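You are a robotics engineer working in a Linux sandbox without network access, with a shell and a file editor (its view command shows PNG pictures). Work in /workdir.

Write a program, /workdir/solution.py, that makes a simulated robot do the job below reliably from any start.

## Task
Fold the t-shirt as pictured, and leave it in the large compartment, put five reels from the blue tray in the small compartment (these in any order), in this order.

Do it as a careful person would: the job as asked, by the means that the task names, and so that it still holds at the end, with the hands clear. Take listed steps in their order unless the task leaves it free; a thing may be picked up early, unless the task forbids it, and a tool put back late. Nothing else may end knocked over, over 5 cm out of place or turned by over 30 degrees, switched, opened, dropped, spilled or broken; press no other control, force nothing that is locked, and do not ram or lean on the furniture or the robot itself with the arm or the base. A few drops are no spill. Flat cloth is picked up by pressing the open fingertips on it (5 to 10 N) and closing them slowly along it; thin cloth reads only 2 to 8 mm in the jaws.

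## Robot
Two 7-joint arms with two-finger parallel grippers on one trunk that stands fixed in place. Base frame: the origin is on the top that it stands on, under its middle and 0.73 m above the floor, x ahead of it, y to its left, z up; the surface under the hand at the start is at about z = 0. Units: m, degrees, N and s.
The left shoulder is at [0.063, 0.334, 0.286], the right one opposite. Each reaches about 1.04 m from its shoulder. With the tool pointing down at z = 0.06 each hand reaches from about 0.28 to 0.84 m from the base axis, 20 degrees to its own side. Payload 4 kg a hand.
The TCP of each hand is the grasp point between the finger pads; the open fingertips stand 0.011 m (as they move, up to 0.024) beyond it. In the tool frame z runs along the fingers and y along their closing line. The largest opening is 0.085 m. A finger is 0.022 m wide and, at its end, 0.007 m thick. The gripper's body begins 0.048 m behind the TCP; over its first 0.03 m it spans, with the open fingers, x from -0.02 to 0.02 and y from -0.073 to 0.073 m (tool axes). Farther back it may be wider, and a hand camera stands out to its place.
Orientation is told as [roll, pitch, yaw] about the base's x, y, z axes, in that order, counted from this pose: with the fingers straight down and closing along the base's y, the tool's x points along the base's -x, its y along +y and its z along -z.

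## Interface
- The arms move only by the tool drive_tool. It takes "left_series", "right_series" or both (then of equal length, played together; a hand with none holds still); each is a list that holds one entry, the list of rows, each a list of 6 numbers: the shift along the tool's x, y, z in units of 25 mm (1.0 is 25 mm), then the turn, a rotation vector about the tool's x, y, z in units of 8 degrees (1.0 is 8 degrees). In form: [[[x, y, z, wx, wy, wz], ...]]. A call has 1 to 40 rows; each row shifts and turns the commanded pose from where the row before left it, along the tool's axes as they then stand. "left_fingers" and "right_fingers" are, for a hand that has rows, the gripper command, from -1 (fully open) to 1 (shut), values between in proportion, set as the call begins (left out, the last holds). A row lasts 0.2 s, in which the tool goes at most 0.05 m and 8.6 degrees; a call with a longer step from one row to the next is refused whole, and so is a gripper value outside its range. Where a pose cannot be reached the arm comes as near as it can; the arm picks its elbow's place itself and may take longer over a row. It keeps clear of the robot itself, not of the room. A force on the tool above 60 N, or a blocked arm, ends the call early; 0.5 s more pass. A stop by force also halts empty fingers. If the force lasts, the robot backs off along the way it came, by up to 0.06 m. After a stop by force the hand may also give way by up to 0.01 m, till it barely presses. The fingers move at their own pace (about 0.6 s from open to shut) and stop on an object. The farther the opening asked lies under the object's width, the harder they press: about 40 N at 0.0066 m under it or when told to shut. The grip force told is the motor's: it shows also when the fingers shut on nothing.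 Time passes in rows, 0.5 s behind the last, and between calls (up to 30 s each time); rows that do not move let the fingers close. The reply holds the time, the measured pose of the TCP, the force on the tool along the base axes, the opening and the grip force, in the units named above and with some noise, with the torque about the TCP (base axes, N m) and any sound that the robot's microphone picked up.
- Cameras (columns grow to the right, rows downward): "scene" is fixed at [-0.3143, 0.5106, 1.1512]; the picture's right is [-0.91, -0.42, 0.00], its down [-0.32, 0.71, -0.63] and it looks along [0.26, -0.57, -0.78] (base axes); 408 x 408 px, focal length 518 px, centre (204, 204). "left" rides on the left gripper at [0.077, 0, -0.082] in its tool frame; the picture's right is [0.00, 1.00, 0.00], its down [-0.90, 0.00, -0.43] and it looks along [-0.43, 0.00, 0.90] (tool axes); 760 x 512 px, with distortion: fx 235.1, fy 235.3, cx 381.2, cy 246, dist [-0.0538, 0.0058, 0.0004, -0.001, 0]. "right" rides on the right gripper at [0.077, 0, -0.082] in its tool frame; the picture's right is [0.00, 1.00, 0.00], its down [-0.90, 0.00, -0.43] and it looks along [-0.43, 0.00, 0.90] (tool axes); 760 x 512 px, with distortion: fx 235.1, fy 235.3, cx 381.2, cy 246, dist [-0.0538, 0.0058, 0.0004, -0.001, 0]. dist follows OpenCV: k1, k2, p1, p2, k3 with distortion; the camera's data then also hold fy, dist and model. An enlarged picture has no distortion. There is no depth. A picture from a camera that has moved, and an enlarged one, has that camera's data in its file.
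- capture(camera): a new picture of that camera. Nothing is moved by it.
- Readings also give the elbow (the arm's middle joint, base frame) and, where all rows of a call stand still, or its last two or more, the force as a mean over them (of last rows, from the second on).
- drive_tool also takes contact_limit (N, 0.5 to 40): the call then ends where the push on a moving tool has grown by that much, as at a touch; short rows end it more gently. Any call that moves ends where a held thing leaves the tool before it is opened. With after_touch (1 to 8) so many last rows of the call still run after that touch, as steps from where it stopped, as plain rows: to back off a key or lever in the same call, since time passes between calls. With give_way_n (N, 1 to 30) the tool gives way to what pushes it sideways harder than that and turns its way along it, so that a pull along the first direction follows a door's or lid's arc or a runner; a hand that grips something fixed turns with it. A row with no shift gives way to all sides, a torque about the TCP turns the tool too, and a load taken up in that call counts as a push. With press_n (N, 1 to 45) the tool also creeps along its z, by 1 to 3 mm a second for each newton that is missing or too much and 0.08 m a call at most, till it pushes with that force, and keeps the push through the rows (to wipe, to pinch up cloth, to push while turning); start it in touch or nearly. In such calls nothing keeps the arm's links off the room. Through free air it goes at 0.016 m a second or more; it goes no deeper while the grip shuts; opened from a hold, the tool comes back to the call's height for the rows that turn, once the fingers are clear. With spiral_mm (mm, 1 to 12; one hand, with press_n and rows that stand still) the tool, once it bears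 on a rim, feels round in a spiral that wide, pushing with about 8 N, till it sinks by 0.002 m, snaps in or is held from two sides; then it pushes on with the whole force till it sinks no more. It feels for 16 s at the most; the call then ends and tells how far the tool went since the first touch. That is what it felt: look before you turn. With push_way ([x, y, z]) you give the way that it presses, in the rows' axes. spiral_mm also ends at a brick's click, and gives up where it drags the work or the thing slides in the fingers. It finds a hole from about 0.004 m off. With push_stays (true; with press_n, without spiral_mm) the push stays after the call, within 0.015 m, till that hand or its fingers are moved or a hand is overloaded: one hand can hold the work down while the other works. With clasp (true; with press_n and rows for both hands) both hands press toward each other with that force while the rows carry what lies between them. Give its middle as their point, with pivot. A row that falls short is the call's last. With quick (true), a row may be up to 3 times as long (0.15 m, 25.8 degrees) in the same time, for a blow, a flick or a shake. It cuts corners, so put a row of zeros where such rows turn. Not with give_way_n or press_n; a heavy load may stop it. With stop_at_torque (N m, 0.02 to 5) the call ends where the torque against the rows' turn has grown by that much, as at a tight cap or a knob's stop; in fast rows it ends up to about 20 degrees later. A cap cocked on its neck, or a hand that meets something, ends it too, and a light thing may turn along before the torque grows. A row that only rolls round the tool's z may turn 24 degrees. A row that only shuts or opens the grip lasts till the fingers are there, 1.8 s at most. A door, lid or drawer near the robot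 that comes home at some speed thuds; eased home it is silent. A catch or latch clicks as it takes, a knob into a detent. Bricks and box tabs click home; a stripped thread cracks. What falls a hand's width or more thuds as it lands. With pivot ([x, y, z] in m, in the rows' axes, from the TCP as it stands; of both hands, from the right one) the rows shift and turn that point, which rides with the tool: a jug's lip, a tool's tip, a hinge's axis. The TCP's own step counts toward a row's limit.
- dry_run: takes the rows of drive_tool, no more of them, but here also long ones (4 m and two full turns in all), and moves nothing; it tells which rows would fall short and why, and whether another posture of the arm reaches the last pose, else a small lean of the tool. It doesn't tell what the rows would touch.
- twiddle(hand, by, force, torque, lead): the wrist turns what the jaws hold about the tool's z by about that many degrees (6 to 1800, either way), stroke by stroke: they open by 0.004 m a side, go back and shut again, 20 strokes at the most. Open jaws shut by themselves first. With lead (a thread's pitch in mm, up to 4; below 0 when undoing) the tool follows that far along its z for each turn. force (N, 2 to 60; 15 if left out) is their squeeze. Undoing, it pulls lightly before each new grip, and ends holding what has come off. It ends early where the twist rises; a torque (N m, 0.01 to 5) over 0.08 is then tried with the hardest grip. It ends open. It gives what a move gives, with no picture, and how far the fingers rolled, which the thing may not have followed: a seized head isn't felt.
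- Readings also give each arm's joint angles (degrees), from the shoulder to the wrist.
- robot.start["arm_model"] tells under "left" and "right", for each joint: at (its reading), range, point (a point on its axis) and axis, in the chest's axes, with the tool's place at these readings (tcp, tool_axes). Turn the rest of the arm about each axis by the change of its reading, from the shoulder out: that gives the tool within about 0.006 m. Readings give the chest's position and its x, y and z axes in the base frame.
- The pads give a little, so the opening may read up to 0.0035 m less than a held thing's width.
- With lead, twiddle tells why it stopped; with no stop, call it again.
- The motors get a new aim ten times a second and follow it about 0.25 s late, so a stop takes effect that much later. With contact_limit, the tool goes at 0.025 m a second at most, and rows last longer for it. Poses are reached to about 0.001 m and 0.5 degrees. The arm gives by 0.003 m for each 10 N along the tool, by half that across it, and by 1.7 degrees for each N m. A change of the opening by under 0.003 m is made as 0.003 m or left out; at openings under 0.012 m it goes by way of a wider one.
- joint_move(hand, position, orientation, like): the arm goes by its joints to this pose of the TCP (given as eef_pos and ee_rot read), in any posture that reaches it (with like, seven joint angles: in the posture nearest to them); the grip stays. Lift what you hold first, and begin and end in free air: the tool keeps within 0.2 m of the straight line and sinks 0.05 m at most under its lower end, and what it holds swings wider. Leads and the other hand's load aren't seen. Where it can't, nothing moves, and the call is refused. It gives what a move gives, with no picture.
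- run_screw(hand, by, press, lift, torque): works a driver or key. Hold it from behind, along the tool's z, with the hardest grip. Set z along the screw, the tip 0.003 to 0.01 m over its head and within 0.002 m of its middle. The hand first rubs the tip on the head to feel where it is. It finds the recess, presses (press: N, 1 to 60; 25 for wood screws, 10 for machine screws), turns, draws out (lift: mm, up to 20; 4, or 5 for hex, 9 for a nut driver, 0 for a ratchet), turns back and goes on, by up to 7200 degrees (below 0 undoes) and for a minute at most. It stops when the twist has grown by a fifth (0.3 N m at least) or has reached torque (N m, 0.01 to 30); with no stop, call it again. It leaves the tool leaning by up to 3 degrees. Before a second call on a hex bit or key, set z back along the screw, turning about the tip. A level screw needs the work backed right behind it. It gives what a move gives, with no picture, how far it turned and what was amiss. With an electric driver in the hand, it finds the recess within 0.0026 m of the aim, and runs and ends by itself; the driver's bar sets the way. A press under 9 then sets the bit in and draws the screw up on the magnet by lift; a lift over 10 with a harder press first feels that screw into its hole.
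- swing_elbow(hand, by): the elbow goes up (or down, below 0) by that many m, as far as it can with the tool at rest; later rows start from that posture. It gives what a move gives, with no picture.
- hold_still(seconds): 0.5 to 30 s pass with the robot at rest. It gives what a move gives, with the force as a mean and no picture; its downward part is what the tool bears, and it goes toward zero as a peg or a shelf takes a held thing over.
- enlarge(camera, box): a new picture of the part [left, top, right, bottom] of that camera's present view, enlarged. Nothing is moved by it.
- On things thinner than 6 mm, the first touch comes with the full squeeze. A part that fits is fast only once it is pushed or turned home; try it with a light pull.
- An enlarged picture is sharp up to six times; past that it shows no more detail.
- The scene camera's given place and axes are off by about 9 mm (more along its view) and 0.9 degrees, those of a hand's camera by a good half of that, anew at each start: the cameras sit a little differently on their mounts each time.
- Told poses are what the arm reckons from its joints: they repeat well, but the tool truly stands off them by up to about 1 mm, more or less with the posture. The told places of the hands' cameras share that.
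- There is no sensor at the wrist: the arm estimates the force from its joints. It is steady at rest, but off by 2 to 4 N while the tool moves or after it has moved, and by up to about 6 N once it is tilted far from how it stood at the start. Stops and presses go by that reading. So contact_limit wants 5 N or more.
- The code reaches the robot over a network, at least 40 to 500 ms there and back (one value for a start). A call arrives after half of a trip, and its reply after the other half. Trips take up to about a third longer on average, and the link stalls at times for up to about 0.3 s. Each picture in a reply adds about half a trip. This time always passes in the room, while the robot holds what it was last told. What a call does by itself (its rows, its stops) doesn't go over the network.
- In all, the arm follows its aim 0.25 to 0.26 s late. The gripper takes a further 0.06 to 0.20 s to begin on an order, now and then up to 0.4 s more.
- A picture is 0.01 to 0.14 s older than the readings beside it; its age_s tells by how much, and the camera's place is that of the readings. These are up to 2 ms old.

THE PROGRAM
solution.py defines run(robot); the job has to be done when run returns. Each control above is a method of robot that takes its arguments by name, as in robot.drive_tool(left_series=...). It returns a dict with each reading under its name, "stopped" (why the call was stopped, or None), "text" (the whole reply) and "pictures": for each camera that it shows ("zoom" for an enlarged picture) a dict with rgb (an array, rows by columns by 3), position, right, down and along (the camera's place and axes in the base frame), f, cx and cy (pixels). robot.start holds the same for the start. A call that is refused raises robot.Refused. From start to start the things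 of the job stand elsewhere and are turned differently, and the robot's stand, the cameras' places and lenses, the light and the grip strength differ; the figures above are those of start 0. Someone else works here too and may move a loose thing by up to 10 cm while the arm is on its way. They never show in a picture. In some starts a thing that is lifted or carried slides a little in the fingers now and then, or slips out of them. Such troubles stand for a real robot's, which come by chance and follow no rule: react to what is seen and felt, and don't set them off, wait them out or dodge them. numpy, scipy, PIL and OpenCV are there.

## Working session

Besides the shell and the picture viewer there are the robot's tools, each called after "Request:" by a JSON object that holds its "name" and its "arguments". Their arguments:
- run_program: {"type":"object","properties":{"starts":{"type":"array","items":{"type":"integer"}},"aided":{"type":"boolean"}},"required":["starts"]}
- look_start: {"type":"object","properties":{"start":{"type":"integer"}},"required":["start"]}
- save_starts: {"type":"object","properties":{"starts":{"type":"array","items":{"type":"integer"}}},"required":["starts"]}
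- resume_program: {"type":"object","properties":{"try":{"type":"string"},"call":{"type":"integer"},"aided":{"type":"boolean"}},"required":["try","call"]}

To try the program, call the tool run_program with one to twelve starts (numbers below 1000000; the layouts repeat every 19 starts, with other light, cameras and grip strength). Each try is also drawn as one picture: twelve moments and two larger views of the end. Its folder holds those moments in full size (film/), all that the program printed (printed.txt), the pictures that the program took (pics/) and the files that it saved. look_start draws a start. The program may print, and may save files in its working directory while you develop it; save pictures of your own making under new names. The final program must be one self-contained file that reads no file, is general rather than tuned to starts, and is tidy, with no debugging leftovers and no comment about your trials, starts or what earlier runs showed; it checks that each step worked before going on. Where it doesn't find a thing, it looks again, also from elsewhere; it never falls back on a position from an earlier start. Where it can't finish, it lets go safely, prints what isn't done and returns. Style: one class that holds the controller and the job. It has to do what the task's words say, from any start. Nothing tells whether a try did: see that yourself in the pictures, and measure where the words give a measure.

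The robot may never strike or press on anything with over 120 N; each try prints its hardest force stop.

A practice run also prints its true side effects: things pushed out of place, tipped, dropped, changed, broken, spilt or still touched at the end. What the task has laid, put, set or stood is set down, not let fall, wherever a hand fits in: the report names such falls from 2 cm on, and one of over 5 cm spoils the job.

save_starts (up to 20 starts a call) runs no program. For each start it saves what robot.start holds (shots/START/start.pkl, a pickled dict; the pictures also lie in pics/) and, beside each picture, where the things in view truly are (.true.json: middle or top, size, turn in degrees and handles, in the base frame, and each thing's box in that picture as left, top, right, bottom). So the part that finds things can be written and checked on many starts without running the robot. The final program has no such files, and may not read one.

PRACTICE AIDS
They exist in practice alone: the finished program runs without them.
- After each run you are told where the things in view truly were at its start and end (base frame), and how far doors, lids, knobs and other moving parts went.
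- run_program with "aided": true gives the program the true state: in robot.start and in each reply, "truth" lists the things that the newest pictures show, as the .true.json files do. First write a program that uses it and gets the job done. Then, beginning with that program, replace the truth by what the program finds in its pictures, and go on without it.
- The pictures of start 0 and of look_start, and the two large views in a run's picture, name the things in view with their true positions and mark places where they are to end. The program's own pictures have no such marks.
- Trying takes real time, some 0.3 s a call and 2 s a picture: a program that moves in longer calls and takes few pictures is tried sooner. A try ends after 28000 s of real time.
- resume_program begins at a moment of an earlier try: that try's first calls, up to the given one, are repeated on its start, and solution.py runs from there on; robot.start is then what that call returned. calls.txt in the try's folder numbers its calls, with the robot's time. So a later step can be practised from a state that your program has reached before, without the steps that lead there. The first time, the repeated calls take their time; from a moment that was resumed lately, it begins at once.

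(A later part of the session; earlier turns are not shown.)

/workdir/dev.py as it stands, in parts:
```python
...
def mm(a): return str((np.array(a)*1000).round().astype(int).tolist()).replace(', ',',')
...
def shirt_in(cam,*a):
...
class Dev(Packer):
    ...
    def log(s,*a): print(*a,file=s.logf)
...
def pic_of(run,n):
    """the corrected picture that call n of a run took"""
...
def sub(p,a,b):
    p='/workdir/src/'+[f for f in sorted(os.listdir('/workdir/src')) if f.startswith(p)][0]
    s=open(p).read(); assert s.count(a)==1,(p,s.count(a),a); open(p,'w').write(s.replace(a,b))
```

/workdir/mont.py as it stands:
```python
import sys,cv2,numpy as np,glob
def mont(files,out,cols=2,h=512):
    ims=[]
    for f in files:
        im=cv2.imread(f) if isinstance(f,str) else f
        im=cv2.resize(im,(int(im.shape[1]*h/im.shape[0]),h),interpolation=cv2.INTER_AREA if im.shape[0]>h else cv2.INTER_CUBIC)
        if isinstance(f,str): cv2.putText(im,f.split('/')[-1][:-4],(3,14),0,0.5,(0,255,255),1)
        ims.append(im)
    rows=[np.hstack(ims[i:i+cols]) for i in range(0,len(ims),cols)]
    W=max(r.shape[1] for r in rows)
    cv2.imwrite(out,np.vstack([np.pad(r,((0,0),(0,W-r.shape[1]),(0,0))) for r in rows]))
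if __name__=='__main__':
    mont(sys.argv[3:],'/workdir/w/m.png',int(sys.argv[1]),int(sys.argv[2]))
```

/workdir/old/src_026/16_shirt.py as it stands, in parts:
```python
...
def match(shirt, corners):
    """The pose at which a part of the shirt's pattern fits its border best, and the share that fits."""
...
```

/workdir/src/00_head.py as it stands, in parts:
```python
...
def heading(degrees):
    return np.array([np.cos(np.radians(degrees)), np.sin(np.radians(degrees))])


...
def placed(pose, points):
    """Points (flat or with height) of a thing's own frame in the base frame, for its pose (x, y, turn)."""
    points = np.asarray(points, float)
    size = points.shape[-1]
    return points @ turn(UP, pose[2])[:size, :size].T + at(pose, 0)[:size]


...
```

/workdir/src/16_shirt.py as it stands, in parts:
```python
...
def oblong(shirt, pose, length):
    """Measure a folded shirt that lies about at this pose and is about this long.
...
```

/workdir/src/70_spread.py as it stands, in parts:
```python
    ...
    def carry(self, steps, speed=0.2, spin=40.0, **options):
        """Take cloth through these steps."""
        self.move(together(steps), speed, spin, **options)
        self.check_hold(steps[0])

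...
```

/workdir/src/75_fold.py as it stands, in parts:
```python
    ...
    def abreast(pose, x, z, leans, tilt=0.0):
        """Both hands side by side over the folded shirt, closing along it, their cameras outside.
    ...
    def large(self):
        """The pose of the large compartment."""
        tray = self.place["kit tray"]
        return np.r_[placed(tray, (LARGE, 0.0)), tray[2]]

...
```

```bash
cd /workdir; cat packs.py; cat t_ext.py; cat dev.py; ls runs | tail -15
```

```text
import sys,glob,re,cv2,numpy as np
from mont import mont
pats,cols,h=sys.argv[1].split(','),int(sys.argv[2]),int(sys.argv[3]); ims=[]
for pat in pats:
  for R in sorted(glob.glob('/workdir/runs/'+pat)):
    L=open(R+'/log.txt').read().split('\n'); last=None
    for l in L:
        if l.startswith('   shirt s'): last=l.split()[1]; mid=eval(re.search(r'mid(\S+)',l)[1])
        if re.match(r'<+ (fold_hem pose|inspect )',l):
            im=cv2.imread(R+'/'+last); r,c=650-mid[0],420-mid[1]-170; im=cv2.copyMakeBorder(im,150,150,150,150,0)[r+10:r+290,c+25:c+275]
            im=cv2.resize(im,None,fx=2,fy=2,interpolation=cv2.INTER_CUBIC); cv2.putText(im,f"{R.split('start')[1]} {last[:4]}",(3,550),0,0.8,(255,0,0),2); ims.append(im)
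mont(ims,'/workdir/w/m.png',cols,h)
import sys,re,glob
from dev import *
for pat in sys.argv[1].split(','):
 for R in sorted(glob.glob('/workdir/runs/'+pat)):
    run=R.split('/')[-1]; L=open(R+'/log.txt').read().split('\n'); out=[]; last=None; top=None
    for i,l in enumerate(L):
        if l.startswith('   shirt s'): last=int(l.split()[1][1:4])
        if l.startswith('   S top'): top=l.split()[2]
        m=re.match(r'<+ (fold_sides pose|fold_hem pose|inspect )',l)
        if m:
            z={'fold_sides pose':0.008,'fold_hem pose':0.014,'inspect ':0.018}[m[1]]
            sh=shirt_in(pic_of(run,last),z); (c,s,a)=cv2.minAreaRect((sh.border*1000).astype(np.float32))
            out.append(f'{m[1][:8]} {min(s):.0f}x{max(s):.0f} fill {sh.area*1e6/s[0]/s[1]:.2f} top {top}')
        if 'FAILED' in l and 'fold_sides' in l: out.append(l.split('@')[1])
    print(run[-11:],' | '.join(out))
import sys,os,time,glob,pickle,json
import numpy as np, cv2
def build(root='/workdir/src'):
    return ''.join(open(f).read() for f in sorted(glob.glob(root+'/*.py')))
exec(compile(build(),'built','exec'),globals())
def save(p,im): cv2.imwrite(p,np.ascontiguousarray(im[...,::-1] if im.ndim==3 else im))
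def load(p):
    c=json.load(open(p.replace('.png','.json')))
    for k in('position','right','down','along'): c[k]=np.array(c[k])
    c['rgb']=cv2.imread(p)[...,::-1].copy(); return c
def ortho(c,x0=-0.1,x1=0.7,y0=-0.8,y1=0.45,res=0.002,z=0):
    X,Y=np.meshgrid(np.arange(x1,x0,-res),np.arange(y1,y0,-res),indexing='ij')
    uv=project(c,np.stack([X,Y,np.full_like(X,z)],-1)).astype(np.float32)
    return cv2.remap(c['rgb'],uv[...,0],uv[...,1],cv2.INTER_CUBIC)
def grid(im,x1=0.7,y1=0.45,res=0.002,step=0.1):
    im=im.copy()
    for k in np.arange(-2,2,step):
        r=int(round((x1-k)/res)); c=int(round((y1-k)/res))
        if 0<=r<im.shape[0]: im[r,::6]=(0,0,255); cv2.putText(im,f'{k:.2f}',(2,r-2),0,0.35,(0,0,255),1)
        if 0<=c<im.shape[1]: im[::6,c]=(0,0,255); cv2.putText(im,f'{k:.2f}',(c+2,10),0,0.35,(0,0,255),1)
    return im
def runno():
    import re; return int(re.search(r'runs/(\d+)',os.getcwd()).group(1))
def stno():
    import re; return int(re.search(r'start(\d+)',os.getcwd()).group(1))
def truth0(name,st=None):
    st=stno() if st is None else st
    for c in('scene','left','right'):
        for t in json.load(open(f'/workdir/shots/{st%19}/pics/000_{c}.true.json'))['things']:
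            if name in t['name']: return t
    if name=='kit tray':
        t,d=(truth0('large comp',st),LARGE) if truth0('large comp',st) else (truth0('small comp',st),SMALL)
        t=dict(t or dict(top=[0.22,-0.57],yaw=-90)); t['centre']=list(np.array(t['top'][:2])-d*heading(t['yaw']+90)); return t

import traceback, functools
def short(a):
    if isinstance(a,np.ndarray):
        if a.ndim==1 and len(a)<=12: return '['+','.join(f'{v:.3f}' for v in a)+']'
        return f'<{a.shape}>'
    if isinstance(a,(float,np.floating)): return f'{a:.3f}'
    if isinstance(a,(list,tuple)): return '('+','.join(map(short,a[:6]))+')'
    if isinstance(a,dict): return '{'+','.join(f'{k}:{short(v)}' for k,v in list(a.items())[:2])+'}'
    if isinstance(a,SimpleNamespace):
        if hasattr(a,'name'): return a.name
        if hasattr(a,'widths'): return f'pose{short(a.pose)} w{mm(a.widths)} near{mm(a.near)} far{mm(a.far)}'
        return 'shirt'
    if callable(a): return 'f'
    return str(a)[:80]
def mm(a): return str((np.array(a)*1000).round().astype(int).tolist()).replace(', ',',')
D=None
def px(sh,p): return tuple(((sh.view.corner-np.asarray(p)[:2])[::-1]*1000).round().astype(int).tolist())
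def resave(sh):
    if hasattr(sh,'file'): cv2.imwrite(sh.file,sh.im[:600,170:970,::-1],[cv2.IMWRITE_JPEG_QUALITY,88])
_shirt_in,_free_hem,_free_sleeves,_settle,_tip_near,_refine,_search,_reels_in=shirt_in,free_hem,free_sleeves,settle,tip_near,refine,search,reels_in
def shirt_in(cam,*a):
    sh=_shirt_in(cam,*a)
    if D is not None:
        if sh is None: D.log('   no shirt')
        else:
            sh.im=sh.view.rgb.copy()
            for p in sh.border[::2]: sh.im[px(sh,p)[1]%sh.im.shape[0],px(sh,p)[0]%sh.im.shape[1]]=(0,255,0)
            sh.file=f's{D.n:03d}.jpg'; resave(sh)
            D.log(f'   shirt {sh.file} mid{mm(sh.middle)} area {sh.mask.sum()/1e6:.3f} print {(sh.pale&sh.mask).sum()/1e6/PRINT_AREA:.2f}')
    return sh
def overlay(sh,corners,pose,col):
    if hasattr(sh,'im'):
        P=placed(pose,corners)
        for a,b in zip(P,P[1:]): cv2.line(sh.im,px(sh,a),px(sh,b),col,1)
        resave(sh)
def free_hem(sh):
    r=_free_hem(sh)
    if D is not None:
        D.log(f'   match 4 hem {short(r)}')
        if r is not None: overlay(sh,[(0,-0.16),(0,0.16)],r,(0,0,255))
    return r
def free_sleeves(sh):
    r=_free_sleeves(sh)
    if D is not None: D.log(f'   sleeves {short(r)}')
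    return r
def settle(sh,corners,pose):
    r=_settle(sh,corners,pose)
    if D is not None: D.log(f'   settle {len(corners)} {short(r[0])} {r[1]:.2f}'); overlay(sh,corners,r[0],(0,255,255))
    return r
def tip_near(sh,guess,*a):
    r=_tip_near(sh,guess,*a)
    if D is not None:
        D.log(f'   tip guess{mm(guess)} -> {mm(r)}')
        if hasattr(sh,'im'): cv2.circle(sh.im,px(sh,r),4,(255,0,0),1); resave(sh)
    return r
def refine(thing,cams,pose):
    r=_refine(thing,cams,pose)
    if D is not None: D.log(f'   refine {thing.name} {short(pose)} -> {short(r)}', D.true(thing.name))
    return r
def search(thing,cams):
    r=_search(thing,cams)
    if D is not None: D.log(f'   search {thing.name} {short(r)}')
    return r
def reels_in(cam,area):
    r=_reels_in(cam,area)
    if D is not None: D.log(f'   reels {mm(r)}', 'true '+mm([t['centre'][:2] for t in D.truth or [] if t['name']=='reel']) if D.truth else '')
    return r
KEEP=('models','chest','shut','mounts','wood','place','home','reels')
def states(run):
    out={}
    with open(f'/workdir/runs/{run}/states.pkl','rb') as f:
        while True:
            try: n,z=pickle.load(f)
            except EOFError: return out
            out[n]=z
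class Dev(Packer):
    def __init__(s,robot,resume=None):
        global D
        D=s; s.logf=open('log.txt','w',buffering=1); s.n=0; s.t0=time.time(); s.truth=robot.start.get('truth'); s.depth=0; s.sf=open('states.pkl','wb'); s.last=''
        if resume:
            z=states(resume[0])[resume[1]]; robot.start['arm_model']=z['models']; robot.start.setdefault('chest position',z['chest'])
        super().__init__(robot)
        if resume: s.__dict__.update(z); s.n=resume[1]
    def log(s,*a): print(*a,file=s.logf)
    def true(s,name):
        for t in s.truth or []:
            if name in t['name']:
                a=(t['yaw']+180)%180-90; c=np.array(t['centre'][:2])
                if name=='leaflet': c=c-0.0965*heading(a)
                return f'true {short(np.r_[c,a])}'
        return ''
    def dump(s): pickle.dump((s.n,{k:v for k,v in s.__dict__.items() if k not in('robot','state','logf','sf','truth','n','depth','last','t0')}),s.sf); s.sf.flush()
    def call(s,name,**k):
        s.dump()
        r=super().call(name,**k); s.n+=1
        hs=[h for h in HANDS if h+'_series' in k or k.get('hand')==h]
        for h in hs:
            s.log(f"#{s.n} {r['time']:.0f}s/{time.time()-s.t0:.0f} {h[0]}{'J' if name=='joint_move' else ''} {mm(r[h+'_eef_pos'])} {[int(round(a)) for a in r[h+'_ee_rot']]} F{[int(round(f)) for f in r[h+'_wrist_force']]} g{r[h+'_finger_gap']*1000:.1f} q{[int(a) for a in r[h+'_joint angles']]}".replace(', ',','), ('STOP '+r['stopped'][:70]) if r['stopped'] else '')
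        if not hs: s.log(f"#{s.n} {r['time']:.0f}s {name} {k.get('camera','')}")
        ex=[l for l in r['text'].split('\n') if not l.startswith(('left','right','time','chest','stopped')) and 'so far' not in l and 'pics/' not in l and l.strip() and l!='taken' and 'of its own' not in l]
        if ex: s.log('   !!',str(ex)[:200])
        if r.get('truth'):
            s.truth=r['truth']
            for t in s.truth:
                if 'shirt' in t['name']:
                    l=f"   S top {mm(t['top_z'])} own {mm(t['own_corners'])} neck {mm(t['neck'])} open {t['lies_open']}"
                    if l!=s.last: s.log(l)
                    s.last=l
        return r
    def go(s,f):
        try: f()
        except Exception: s.log(traceback.format_exc()); print(traceback.format_exc()[-600:])
        s.dump()
def traced(name):
    f=getattr(Packer,name)
    def g(s,*a,**k):
        s.log(f"{'>'*(s.depth+1)} {name} @{s.n} {s.state['time']:.0f}s "+' '.join(map(short,a))); s.depth+=1
        try:
            r=f(s,*a,**k)
            if r is not None: s.log(f"{'<'*s.depth} {name} {short(r)}")
            return r
        except Failed as e:
            s.log(f"{'<'*s.depth} {name} FAILED @{s.n} {e}"); raise
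        finally: s.depth-=1
    setattr(Dev,name,g)
import inspect as _i
QUIET='pose gap tips holds base forward awkwardness way_round call drive move finger_command jaws strain easy fingers_at travel rest_pose lift_off rest take_stand raw_picture corrected picture spot confirm overview tray_grip check_hold carry facing touch_down span straight_up tip_grip arc large in_small slot_pose reel_grip attempt work see_shirt approach __init__ release'.split()
for _n,_f in list(Packer.__dict__.items()):
    if _i.isfunction(_f) and _n not in QUIET and not _n.startswith('_'): traced(_n)
def pic_of(run,n):
    """the corrected picture that call n of a run took"""
    calls=[l.split() for l in open(f'/workdir/runs/{run}/calls.txt')]
    P=sorted(f for f in glob.glob(f'/workdir/runs/{run}/pics/*.png') if not os.path.basename(f).startswith('000_'))
    shots=[int(c[0]) for c in calls if c[-1] in('capture','enlarge')]
    f=P[len(P)-1-shots[::-1].index(n)] if len(P)<len(shots) else P[shots.index(n)]
    hand=[l.split()[3] for l in open(f'/workdir/runs/{run}/log.txt') if l.startswith(f'#{n} ')][0]
    S=states(run); z=S[max(S)]; cam=Packer.prepared(load(f)); cam['file']=f
    return dict(remounted(cam,z['mounts'][hand]),wood=z['wood'][hand],tint=chroma(cam['rgb'],0.7)-z['wood'][hand])
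def sub(p,a,b):
    p='/workdir/src/'+[f for f in sorted(os.listdir('/workdir/src')) if f.startswith(p)][0]
    s=open(p).read(); assert s.count(a)==1,(p,s.count(a),a); open(p,'w').write(s.replace(a,b))
031_start88
031_start89
031_start90
032_start100
032_start101
032_start82
032_start91
032_start92
032_start93
032_start94
032_start95
032_start96
032_start97
032_start98
032_start99
```

```bash
cd /workdir; python packs.py '032_*' 8 300; grep -h -E '^<+ (fold_hem pose|measure_packet|inspect)' runs/032_start9[1-6]/log.txt | cut -c1-220
```

```text
<<< measure_packet pose[0.370,-0.137,5.209] w[168,172,172,172,174,175,177,172,164] near[4,3,1,0,0,-1,-2,-1,-1] far[217,221,221,226,204,207,219,215,212]
<< fold_hem pose[0.370,-0.137,5.209] w[168,172,172,172,174,175,177,172,164] near[4,3,1,0,0,-1,-2,-1,-1] far[217,221,221,226,204,207,219,215,212]
<<< measure_packet pose[0.370,-0.137,5.557] w[169,173,172,172,175,176,176,171,138] near[3,2,1,0,-1,-2,-2,0,-1] far[184,193,220,225,203,207,218,214,211]
<<< measure_packet pose[0.302,-0.160,3.190] w[186,196,192,182,174,173,170,171,171] near[-1,-1,0,4,5,3,0,-2,2] far[203,205,206,207,207,207,207,205,203]
<< inspect (something sticks out)
<<< measure_packet pose[0.368,-0.144,-4.215] w[172,168,171,169,170,168,167,166,161] near[0,-1,-1,-1,-1,0,2,4,7] far[202,205,201,203,197,202,223,219,216]
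<< fold_hem pose[0.368,-0.144,-4.215] w[172,168,171,169,170,168,167,166,161] near[0,-1,-1,-1,-1,0,2,4,7] far[202,205,201,203,197,202,223,219,216]
<<< measure_packet pose[0.368,-0.144,-4.013] w[172,169,169,170,170,168,166,166,162] near[0,0,0,-1,0,1,3,5,7] far[203,206,202,204,199,204,223,220,217]
<<< measure_packet pose[0.305,-0.166,4.674] w[171,176,173,172,171,171,168,169,169] near[0,-7,-3,1,2,2,0,-12,-6] far[207,209,208,209,209,209,210,209,206]
<< inspect ()
<<< measure_packet pose[0.372,-0.158,1.902] w[172,170,171,172,171,168,162,159,142] near[1,1,0,1,0,0,0,-1,-1] far[188,217,213,212,215,209,207,203,203]
<< fold_hem pose[0.372,-0.158,1.902] w[172,170,171,172,171,168,162,159,142] near[1,1,0,1,0,0,0,-1,-1] far[188,217,213,212,215,209,207,203,203]
<<< measure_packet pose[0.372,-0.159,2.317] w[174,171,171,173,172,168,162,158,142] near[1,0,0,1,0,0,1,0,-1] far[188,217,213,212,215,209,208,204,203]
<<< measure_packet pose[0.304,-0.170,5.498] w[161,164,175,169,166,164,159,158,164] near[2,-4,-4,0,2,1,-5,-2,3] far[197,200,202,206,209,210,212,213,209]
<< inspect (something sticks out)
<<< measure_packet pose[0.367,-0.134,-3.216] w[168,168,168,168,168,167,170,172,165] near[-2,-1,0,0,0,0,0,1,2] far[206,205,206,208,208,211,211,211,210]
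<< fold_hem pose[0.367,-0.134,-3.216] w[168,168,168,168,168,167,170,172,165] near[-2,-1,0,0,0,0,0,1,2] far[206,205,206,208,208,211,211,211,210]
<<< measure_packet pose[0.367,-0.134,-3.141] w[168,168,167,168,168,169,171,172,165] near[-1,0,0,0,0,0,1,1,2] far[206,205,206,209,208,212,212,212,212]
<<< measure_packet pose[0.301,-0.162,3.759] w[175,191,185,177,168,162,160,163,166] near[-1,-7,0,2,2,1,2,-2,-5] far[205,206,206,207,208,207,208,206,204]
<< inspect (something sticks out)
<<< measure_packet pose[0.370,-0.143,-3.291] w[172,171,170,170,168,168,169,173,165] near[0,1,1,1,0,0,-1,-1,0] far[208,210,210,211,200,213,210,210,212]
<< fold_hem pose[0.370,-0.143,-3.291] w[172,171,170,170,168,168,169,173,165] near[0,1,1,1,0,0,-1,-1,0] far[208,210,210,211,200,213,210,210,212]
<<< measure_packet pose[0.371,-0.143,-3.169] w[172,170,171,170,169,168,171,172,165] near[-1,0,0,0,0,-1,-1,-1,0] far[208,210,210,212,201,213,210,210,212]
<<< measure_packet pose[0.300,-0.167,3.841] w[171,195,189,184,179,171,166,164,166] near[-2,1,1,1,0,-3,-12,-2,2] far[209,210,212,213,213,215,216,216,215]
<< inspect (something sticks out)
<<< measure_packet pose[0.360,-0.141,-3.300] w[168,166,168,170,175,175,175,175,164] near[-2,-2,-1,-1,0,1,3,4,6] far[204,206,203,204,201,204,211,215,219]
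<< fold_hem pose[0.360,-0.141,-3.300] w[168,166,168,170,175,175,175,175,164] near[-2,-2,-1,-1,0,1,3,4,6] far[204,206,203,204,201,204,211,215,219]
<<< measure_packet pose[0.359,-0.141,-3.381] w[171,165,168,171,175,176,175,174,164] near[0,0,0,0,0,2,3,4,7] far[204,206,205,205,202,205,212,216,220]
<<< measure_packet pose[0.306,-0.174,7.348] w[169,190,187,183,177,173,171,166,166] near[1,-6,-1,0,1,1,0,-3,-4] far[204,206,208,209,210,212,212,211,208]
<< inspect (something sticks out)
```

View /workdir/w/m.png

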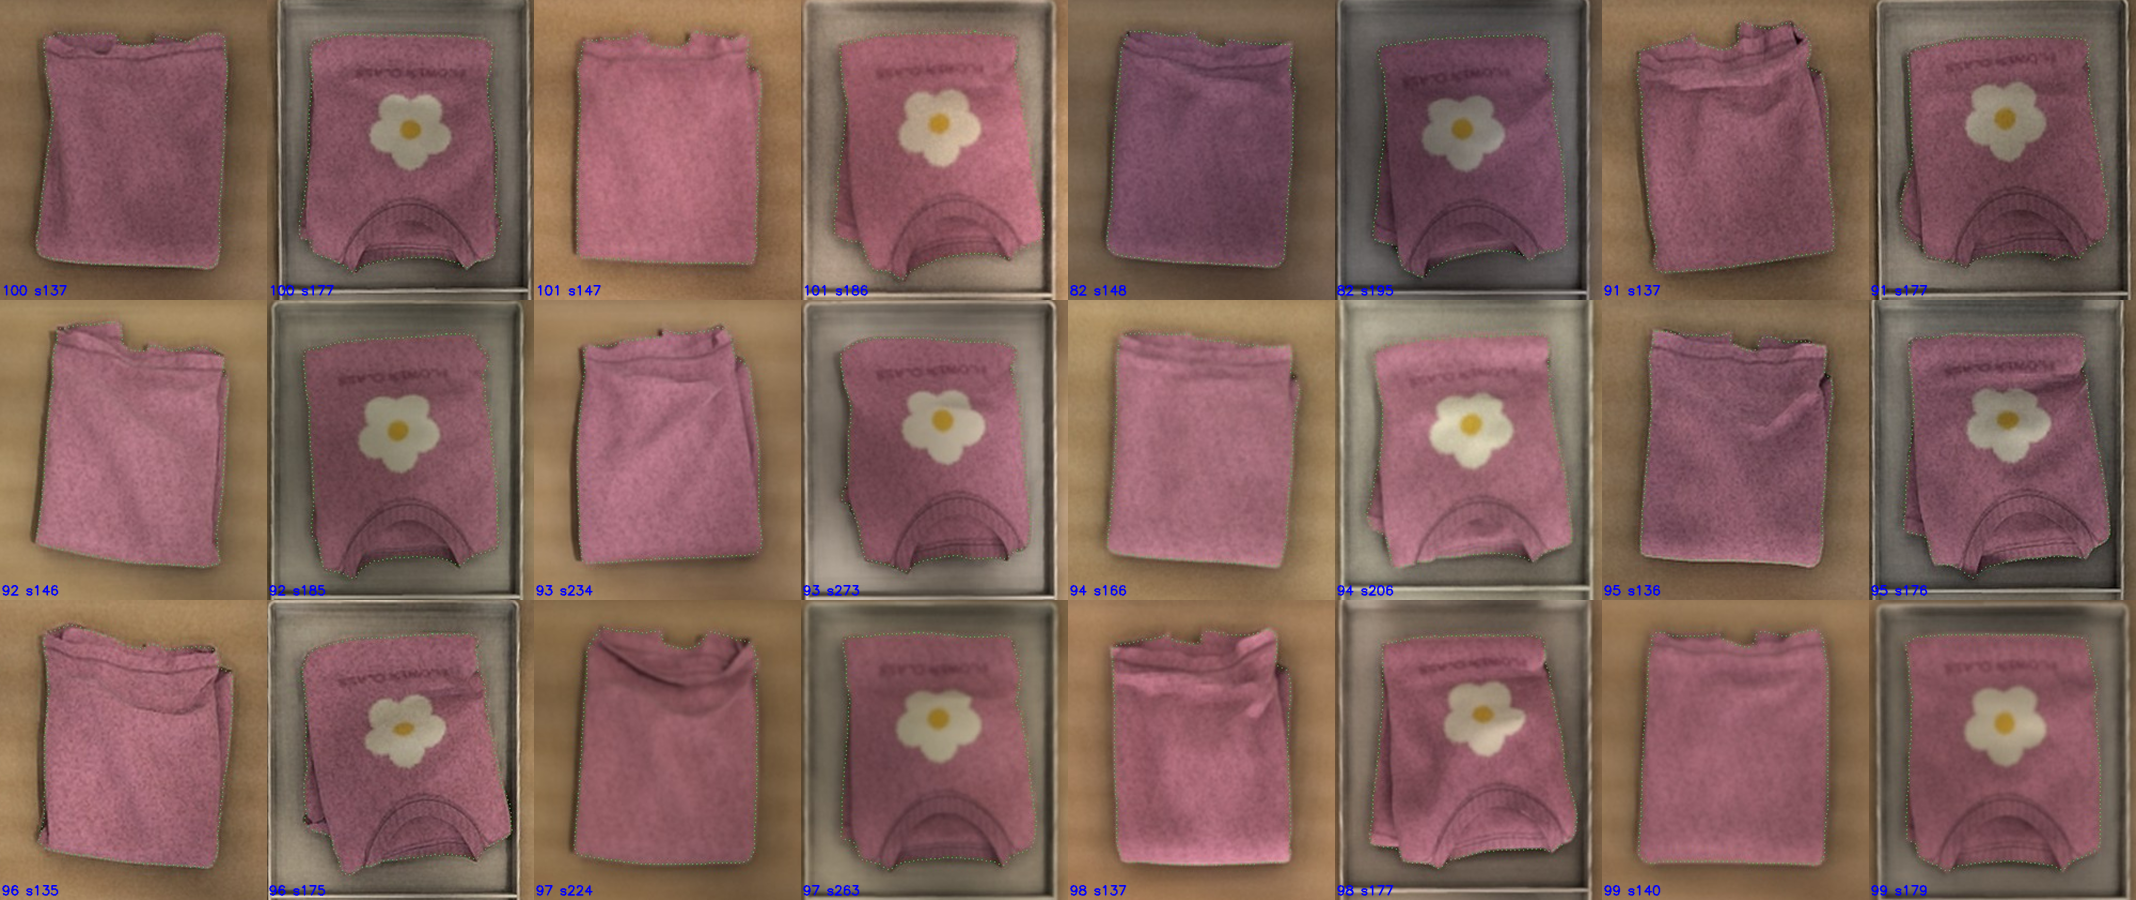

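```bash
cd /workdir; python - <<'E'
from dev import sub
sub('75','''        The hem is laid a little beyond it, as the grip that turns the packet over draws it back.
        """
        pose = strip.pose

        def hands_at(x, z, leans=(23, 24), tilt=0.0):
            return self.abreast(np.r_[placed(pose, (x, 0.0)), pose[2] - SKEW], 0.0, z, leans, tilt)
''','''        The hem is laid a little beyond it and to its right: turning the packet over draws it back.
        """
        pose = strip.pose

        def hands_at(x, z, leans=(23, 24), tilt=0.0, y=0.0):
            return self.abreast(np.r_[placed(pose, (x, y)), pose[2] - SKEW], 0.0, z, leans, tilt)
''')
sub('75','''        self.carry([hands_at(end - 0.115, 0.168, (18, 12), 5), hands_at(end - 0.052, 0.113, (14, 2), 12),
                    hands_at(end, 0.02, (11, -7), 18)], 0.18)
''','''        self.carry([hands_at(end - 0.115, 0.168, (18, 12), 5, -0.006), hands_at(end - 0.052, 0.113, (14, 2), 12, -0.01),
                    hands_at(end, 0.02, (11, -7), 18, -0.012)], 0.18)
''')
sub('16','NARROW = 0.168 ','NARROW = 0.172 ')
sub('75','0.042 + 2 * extra, 0.014)','NARROW - 0.126 + 2 * extra, 0.014)')
sub('75','''        large = self.large()
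        self.carry([self.abreast(large, -0.12, 0.245, leans)], 0.15, rest=1)''','''        large = np.r_[placed(self.large(), (0.0, 0.005)), self.large()[2]]
        self.carry([self.abreast(large, -0.12, 0.245, leans)], 0.15, rest=1)''')
E
cat src/70_spread.py; cat runs/032_start91/printed.txt; ls runs/032_start91; cat summ.py
```

```text
    # ------------------------------------------------------------ taking hold of cloth

    def touch_down(self, goals):
        """Lower the fingertips to these poses, or only till they bear on thick cloth."""
        for _ in goals:
            if not self.drive({hand: [goal] for hand, goal in goals.items()}, 0.05, contact_limit=20):
                return
            for hand in goals:
                push = self.state[hand + "_wrist_force"][2]
                if push > 15:
                    goals[hand] = raised(self.pose(hand), 0.0002 * (push - 10))
        self.drive({hand: [goal] for hand, goal in goals.items()}, 0.02)

    def pinch(self, grips, gap=0.032, height=0.1):
        """Press the open fingertips on the cloth and close them; the grips have the tips on the bench."""
        self.travel({hand: raised(grip, 0.03) for hand, grip in grips.items()}, dict.fromkeys(grips, gap), height)
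        for clearance in (-0.0005, -0.0015, -0.0025):
            self.touch_down({hand: raised(grip, clearance + np.abs(grip[1][2, :2]) @ (0.008, 0.4 * gap))
                             for hand, grip in grips.items()})
            self.jaws(dict.fromkeys(grips, 0))
            grips = {hand: grip for hand, grip in grips.items() if not self.holds(hand)}
            if not grips:
                return
            self.move({hand: [raised(grip, 0.03)] for hand, grip in grips.items()}, 0.1)
            self.jaws(dict.fromkeys(grips, gap))
        self.check_hold(grips)

    def check_hold(self, hands):
        for hand in hands:
            if not self.holds(hand):
                raise Failed(f"the {hand} hand has no hold of the cloth")

    def carry(self, steps, speed=0.2, spin=40.0, **options):
        """Take cloth through these steps."""
        self.move(together(steps), speed, spin, **options)
        self.check_hold(steps[0])

    def release(self, hands, stroke=(0.0, 0.0), gaps=(0.04, 0.04)):
        """Let cloth go, stroking its edge down along the way; the jaws open to the first gap, then to the second."""
        self.jaws(dict.fromkeys(hands, gaps[0]))
        self.move({hand: [self.pose(hand)[0] + at(stroke, 0.004), self.pose(hand)[0] + at(1.1 * np.array(stroke), 0.07)]
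                   for hand in hands}, 0.12, gaps=dict.fromkeys(hands, gaps[1]))

    def facing(self, x, z, half, lean=0.0):
        """Both hands over the middle of the bench, so far to either side, with their cameras inward."""
        return {hand: self.fingers_at(hand, (x, MIDDLE + s * half), z, (0, -s), (lean, 0.0))
                for hand, s in SIDE.items()}

    def straight_up(self, z):
        return {hand: self.fingers_at(hand, self.tips(hand)[:2], z, self.pose(hand)[1][:2, 0]) for hand in HANDS}

    def span(self):
        return np.linalg.norm(self.tips("left") - self.tips("right"))

    # ------------------------------------------------------------ spreading the shirt

    def draw_out(self, hand):
        """Let the shirt hang from one hand, and lay it out along the wall as a rope whose end trails."""
        s = SIDE[hand]
        start = -0.22 if hand == "left" else 0.04

        def step(x, along, z):
            return {hand: self.fingers_at(hand, (x, start + s * along), z, (0, -s))}
        x, y, z = self.tips(hand)
        lifted = self.way_round(hand, self.pose(hand), step(x, max(s * (y - start), 0.0), max(z, 0.3))[hand])
        self.carry([{hand: lifted}, step(0.47, 0.0, 0.54)], 0.28, 50, rest=2)
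        self.carry([step(0.49, 0.2, 0.42), step(0.5, 0.39, 0.23), step(0.5, 0.56, 0.07)], 0.28, 50)

    def lay_down(self, hands):
        """Lower held cloth to the bench and let it go."""
        high = {hand: [raised(self.pose(hand), 0.025 - self.tips(hand)[2])]
                for hand in hands if self.tips(hand)[2] > 0.04}
        if high:
            self.drive(high)
        self.release(hands)

    def first_hold(self, shirt, target=None, hand="left"):
        """Take the shirt as near to the target as there is room, or else at its largest flap. Returns the hand."""
        depth = ndimage.distance_transform_edt(shirt.mask) * shirt.view.res
        inner = depth > 0.013
        points = shirt.view.xy[inner]
        worth = flaps(depth, shirt.view.res)[inner] if target is None else -np.linalg.norm(points - target, axis=1)
        worth -= np.abs((np.abs(own(self.place["kit tray"], points)) - TRAY[:2]).max(1)) < 0.035
        for post, room in [(reel, 0.07) for reel in self.reels] + [((0, 0), 0.13), (self.base("right"), 0.13)]:
            worth -= np.linalg.norm(points - post, axis=1) < room
        worth -= points[:, 0] > 0.565
        x, y = points[np.argmax(worth)]
        hand = "right" if y < -0.34 else "left" if y > 0.08 else hand
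        if hand == "right":
            self.rest()
        self.pinch({hand: self.fingers_at(hand, (min(x, 0.565), y), 0.0, (0, -SIDE[hand]), level=True)}, 0.04, 0.18)
        return hand

    def tip_grip(self, hand, shirt, tip):
        x, y = bite(shirt, tip)
        return self.fingers_at(hand, (min(x, 0.568), y), 0.0, (0, -SIDE[hand]), level=True)

    def shake_out(self, hand):
        """Hang the shirt from one lowest point after another, till the hands hold two far corners."""
        for turns in range(5):
            other = HANDS[1 - HANDS.index(hand)]
            self.draw_out(hand)
            rope = shirt_in(self.overview(other))
            if rope is None:
                raise Failed("the shirt is out of sight")
            distances = np.linalg.norm(rope.border - self.tips(hand)[:2], axis=1)
            length = distances.max() + 0.6 * self.tips(hand)[2]
            if length < 0.445 - 0.02 * max(turns - 1, 0):
                self.lay_down([hand])
                self.rest(hand)
            self.pinch({other: self.tip_grip(other, rope, rope.border[np.argmax(distances)])}, 0.036)
            if self.holds(hand):
                return self.lay_between(length - 0.02)
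            hand = other
        raise Failed("the shirt does not unfold")

    def lay_between(self, span):
        """Lift the shirt between hands so far apart, and lay what hangs from them toward the robot."""
        half = min(span, 0.46) / 2
        way = [self.facing(x, z, half) for x, z in ((0.38, 0.41), (0.235, 0.385), (0.48, 0.08), (0.56, 0.016))]
        self.carry([self.straight_up(0.2)] + way, 0.23)
        self.release(HANDS)

    def lay_by_sleeves(self, shirt, tips):
        """Take the tips of both sleeves, and lay the shirt with its hem free."""
        self.rest()
        self.pinch({hand: self.tip_grip(hand, shirt, tip) for hand, tip in zip(HANDS, tips)}, 0.036)
        self.lay_between(self.span() + 0.01)

    def lay_by_hem(self, shirt, pose):
        """Hang the shirt from its hem's corners, and lay it with the collar toward the wall."""
        grips = {}
        for hand, s in SIDE.items():
            along, inward = heading(pose[2]), heading(pose[2] - s * 90)
            corner = tip_near(shirt, placed(pose, (0.0, s * HEM_HALF)), -along - inward, 0.035)
            grips[hand] = self.fingers_at(hand, corner + 0.01 * along + 0.015 * inward, 0.0, inward, level=True)
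        self.rest()
        self.pinch(grips)
        half = min(self.span(), 0.292) / 2
        self.carry([self.straight_up(0.13)] + [self.facing(x, z, half, lean) for x, z, lean in (
            (0.41, 0.465, 0.0), (0.595, 0.44, 0.45), (0.595, 0.4, 0.45), (0.525, 0.33, 0.3), (0.37, 0.18, 0.0))], 0.22)
        self.carry([self.facing(x, z, half) for x, z in ((0.26, 0.08), (0.188, 0.018))])
        self.release(HANDS)

    @staticmethod
    def where_to_hold(shirt, face_up):
        """Where to take the shirt for a shake-out, and with which hand.

        It keeps its face as long as the left hand takes its left side.
        """
        if shirt.area < 0.05:
            return None, "left"
        if shirt.border[:, 0].min() < 0.21:
            return outermost(shirt, 150), "right" if face_up else "left"
        tip = free_tip(shirt)
        return tip, max(HANDS, key=lambda hand: np.linalg.norm(outermost(shirt, 60 * SIDE[hand]) - tip))

    def spread(self, fresh):
        """Work the shirt till it lies flat and face down; one that is not fresh is shaken out first. Returns its pose.

        A shake-out leaves a sleeve free, a lay by the sleeves frees the hem, a lay by the hem spreads it.
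        """
        untried = {"sleeves", "hem", "fold"} if fresh else set()
        while self.state["time"] < PATIENCE:
            shirt = self.see_shirt()
            pose, share = settle(shirt, WHOLE, np.array([0.165, MIDDLE, 0.0]))
            face_up = share > 0.4 and print_share(shirt, pose, 0.2, 0.35) > 0.4
            hem = free_hem(shirt)
            sleeves = free_sleeves(shirt) if hem is None or abs(hem[2]) > 14 else None
            if "fold" in untried and share > 0.65 and not face_up and lies_flat(shirt, pose):
                return pose
            try:
                if "sleeves" in untried and sleeves is not None and min(tip[0] for tip in sleeves) > 0.22:
                    untried.remove("sleeves")
                    self.lay_by_sleeves(shirt, sleeves)
                elif "hem" in untried and hem is not None and all(
                        0.22 < x < 0.595 and -0.42 < y < 0.12 for x, y in placed(hem, [(0, -0.155), (0, 0.155)])):
                    untried.remove("hem")
                    self.lay_by_hem(shirt, hem)
                else:
                    untried = {"sleeves", "hem", "fold"}
                    self.shake_out(self.first_hold(shirt, *self.where_to_hold(shirt, face_up)))
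            except Failed as trouble:
                self.recover(trouble)
        raise Failed("the shirt would not lie flat")

    def put_down_cloth(self):
        """After a miss or a slip: lay down what the hands still hold."""
        holding = [hand for hand in HANDS if self.holds(hand)]
        empty = [hand for hand in HANDS if hand not in holding]
        if empty:
            self.jaws({hand: max(self.gap(hand), 0.04) for hand in empty})
        for hand in empty:
            self.lift_off(hand)
        if len(holding) == 1 and self.tips(holding[0])[2] > 0.13:
            self.rest(*empty)
            self.draw_out(holding[0])
        if holding:
            self.lay_down(holding)

    def recover(self, trouble):
        """Go on after a step with the cloth that did not work out."""
        print(f"Trying again: {trouble}")
        for _ in range(3):
            try:
                return self.put_down_cloth()
            except Failed:
                continue
        self.let_go()

['something sticks out']
calls.txt
film
film.png
log.txt
pics
printed.txt
s045.jpg
s052.jpg
s063.jpg
s073.jpg
s084.jpg
s093.jpg
s103.jpg
s112.jpg
s122.jpg
s129.jpg
s137.jpg
s151.jpg
s177.jpg
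solution.py
states.pkl
import sys,glob,re
# one line per start: the chain of steps
for R in sorted(glob.glob('/workdir/runs/'+sys.argv[1])):
    out=[]; L=open(R+'/log.txt').read().split('\n')
    for l in L:
        m=re.match(r'>+ (\w+) @(\d+) (\d+)s',l)
        if m and m[1] in 'shake_out lay_by_sleeves lay_by_hem fold_sides fold_hem turn_into_tray inspect pack_reels return_tray return_leaflet look_for shift'.split(): out.append(f"{m[1].replace('_','')[:7]}@{m[2]}")
        if m and m[1]=='draw_out': out.append('d')
        m=re.match(r'<+ (\w+) FAILED @(\d+) (.*)',l)
        if m and not (out and out[-1].startswith('!') and f'@{m[2]}' in out[-1]): out.append(f"!{m[1]}@{m[2]}({' '.join(m[3].split()[1:4])})")
    print(R.split('/')[-1][4:],re.findall(r'#\d+ (\d+s/\d+)','\n'.join(L))[-1],' '.join(out))
```

```bash
cd /workdir; cat > t_fl.py <<'E'
import sys,re,glob
from dev import *
for R in sorted(glob.glob('/workdir/runs/'+sys.argv[1])):
    run=R.split('/')[-1]; L=open(R+'/log.txt').read().split('\n'); last=None
    for i,l in enumerate(L):
        if l.startswith('   shirt s'): last=int(l.split()[1][1:4])
        if re.match(r'<+ inspect ',l):
            sh=shirt_in(pic_of(run,last),0.02); p=oblong(sh,np.r_[sh.middle-heading(0)*0.11,0],0.22)
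            pts=own(p.pose,sh.border); size=np.array([np.median(p.far),np.median(p.widths)])
            out=np.abs(pts-(size[0]/2,0))-size/2
            print(run,'size',mm(size),'ptp',mm(np.ptp(pts,axis=0)),'out',mm(out.max(0)),'L/R',mm([pts[:,1].max()-size[1]/2,-pts[:,1].min()-size[1]/2]))
E
python t_fl.py '032_*'
```

```text
032_start100 size [213,177] ptp [221,189] out [9,7] L/R [7,5]
032_start101 size [212,174] ptp [229,197] out [16,12] L/R [12,11]
032_start82 size [207,167] ptp [223,182] out [16,10] L/R [10,5]
032_start91 size [206,174] ptp [213,195] out [6,12] L/R [12,9]
032_start92 size [209,171] ptp [221,178] out [12,4] L/R [4,3]
032_start93 size [209,164] ptp [220,175] out [8,10] L/R [10,1]
032_start94 size [206,168] ptp [214,190] out [7,14] L/R [14,8]
032_start95 size [213,171] ptp [229,193] out [12,13] L/R [13,9]
032_start96 size [209,173] ptp [218,193] out [7,11] L/R [11,9]
032_start97 size [213,171] ptp [222,184] out [8,8] L/R [8,5]
032_start98 size [207,173] ptp [217,195] out [9,11] L/R [11,11]
032_start99 size [215,176] ptp [222,183] out [7,5] L/R [5,2]
```

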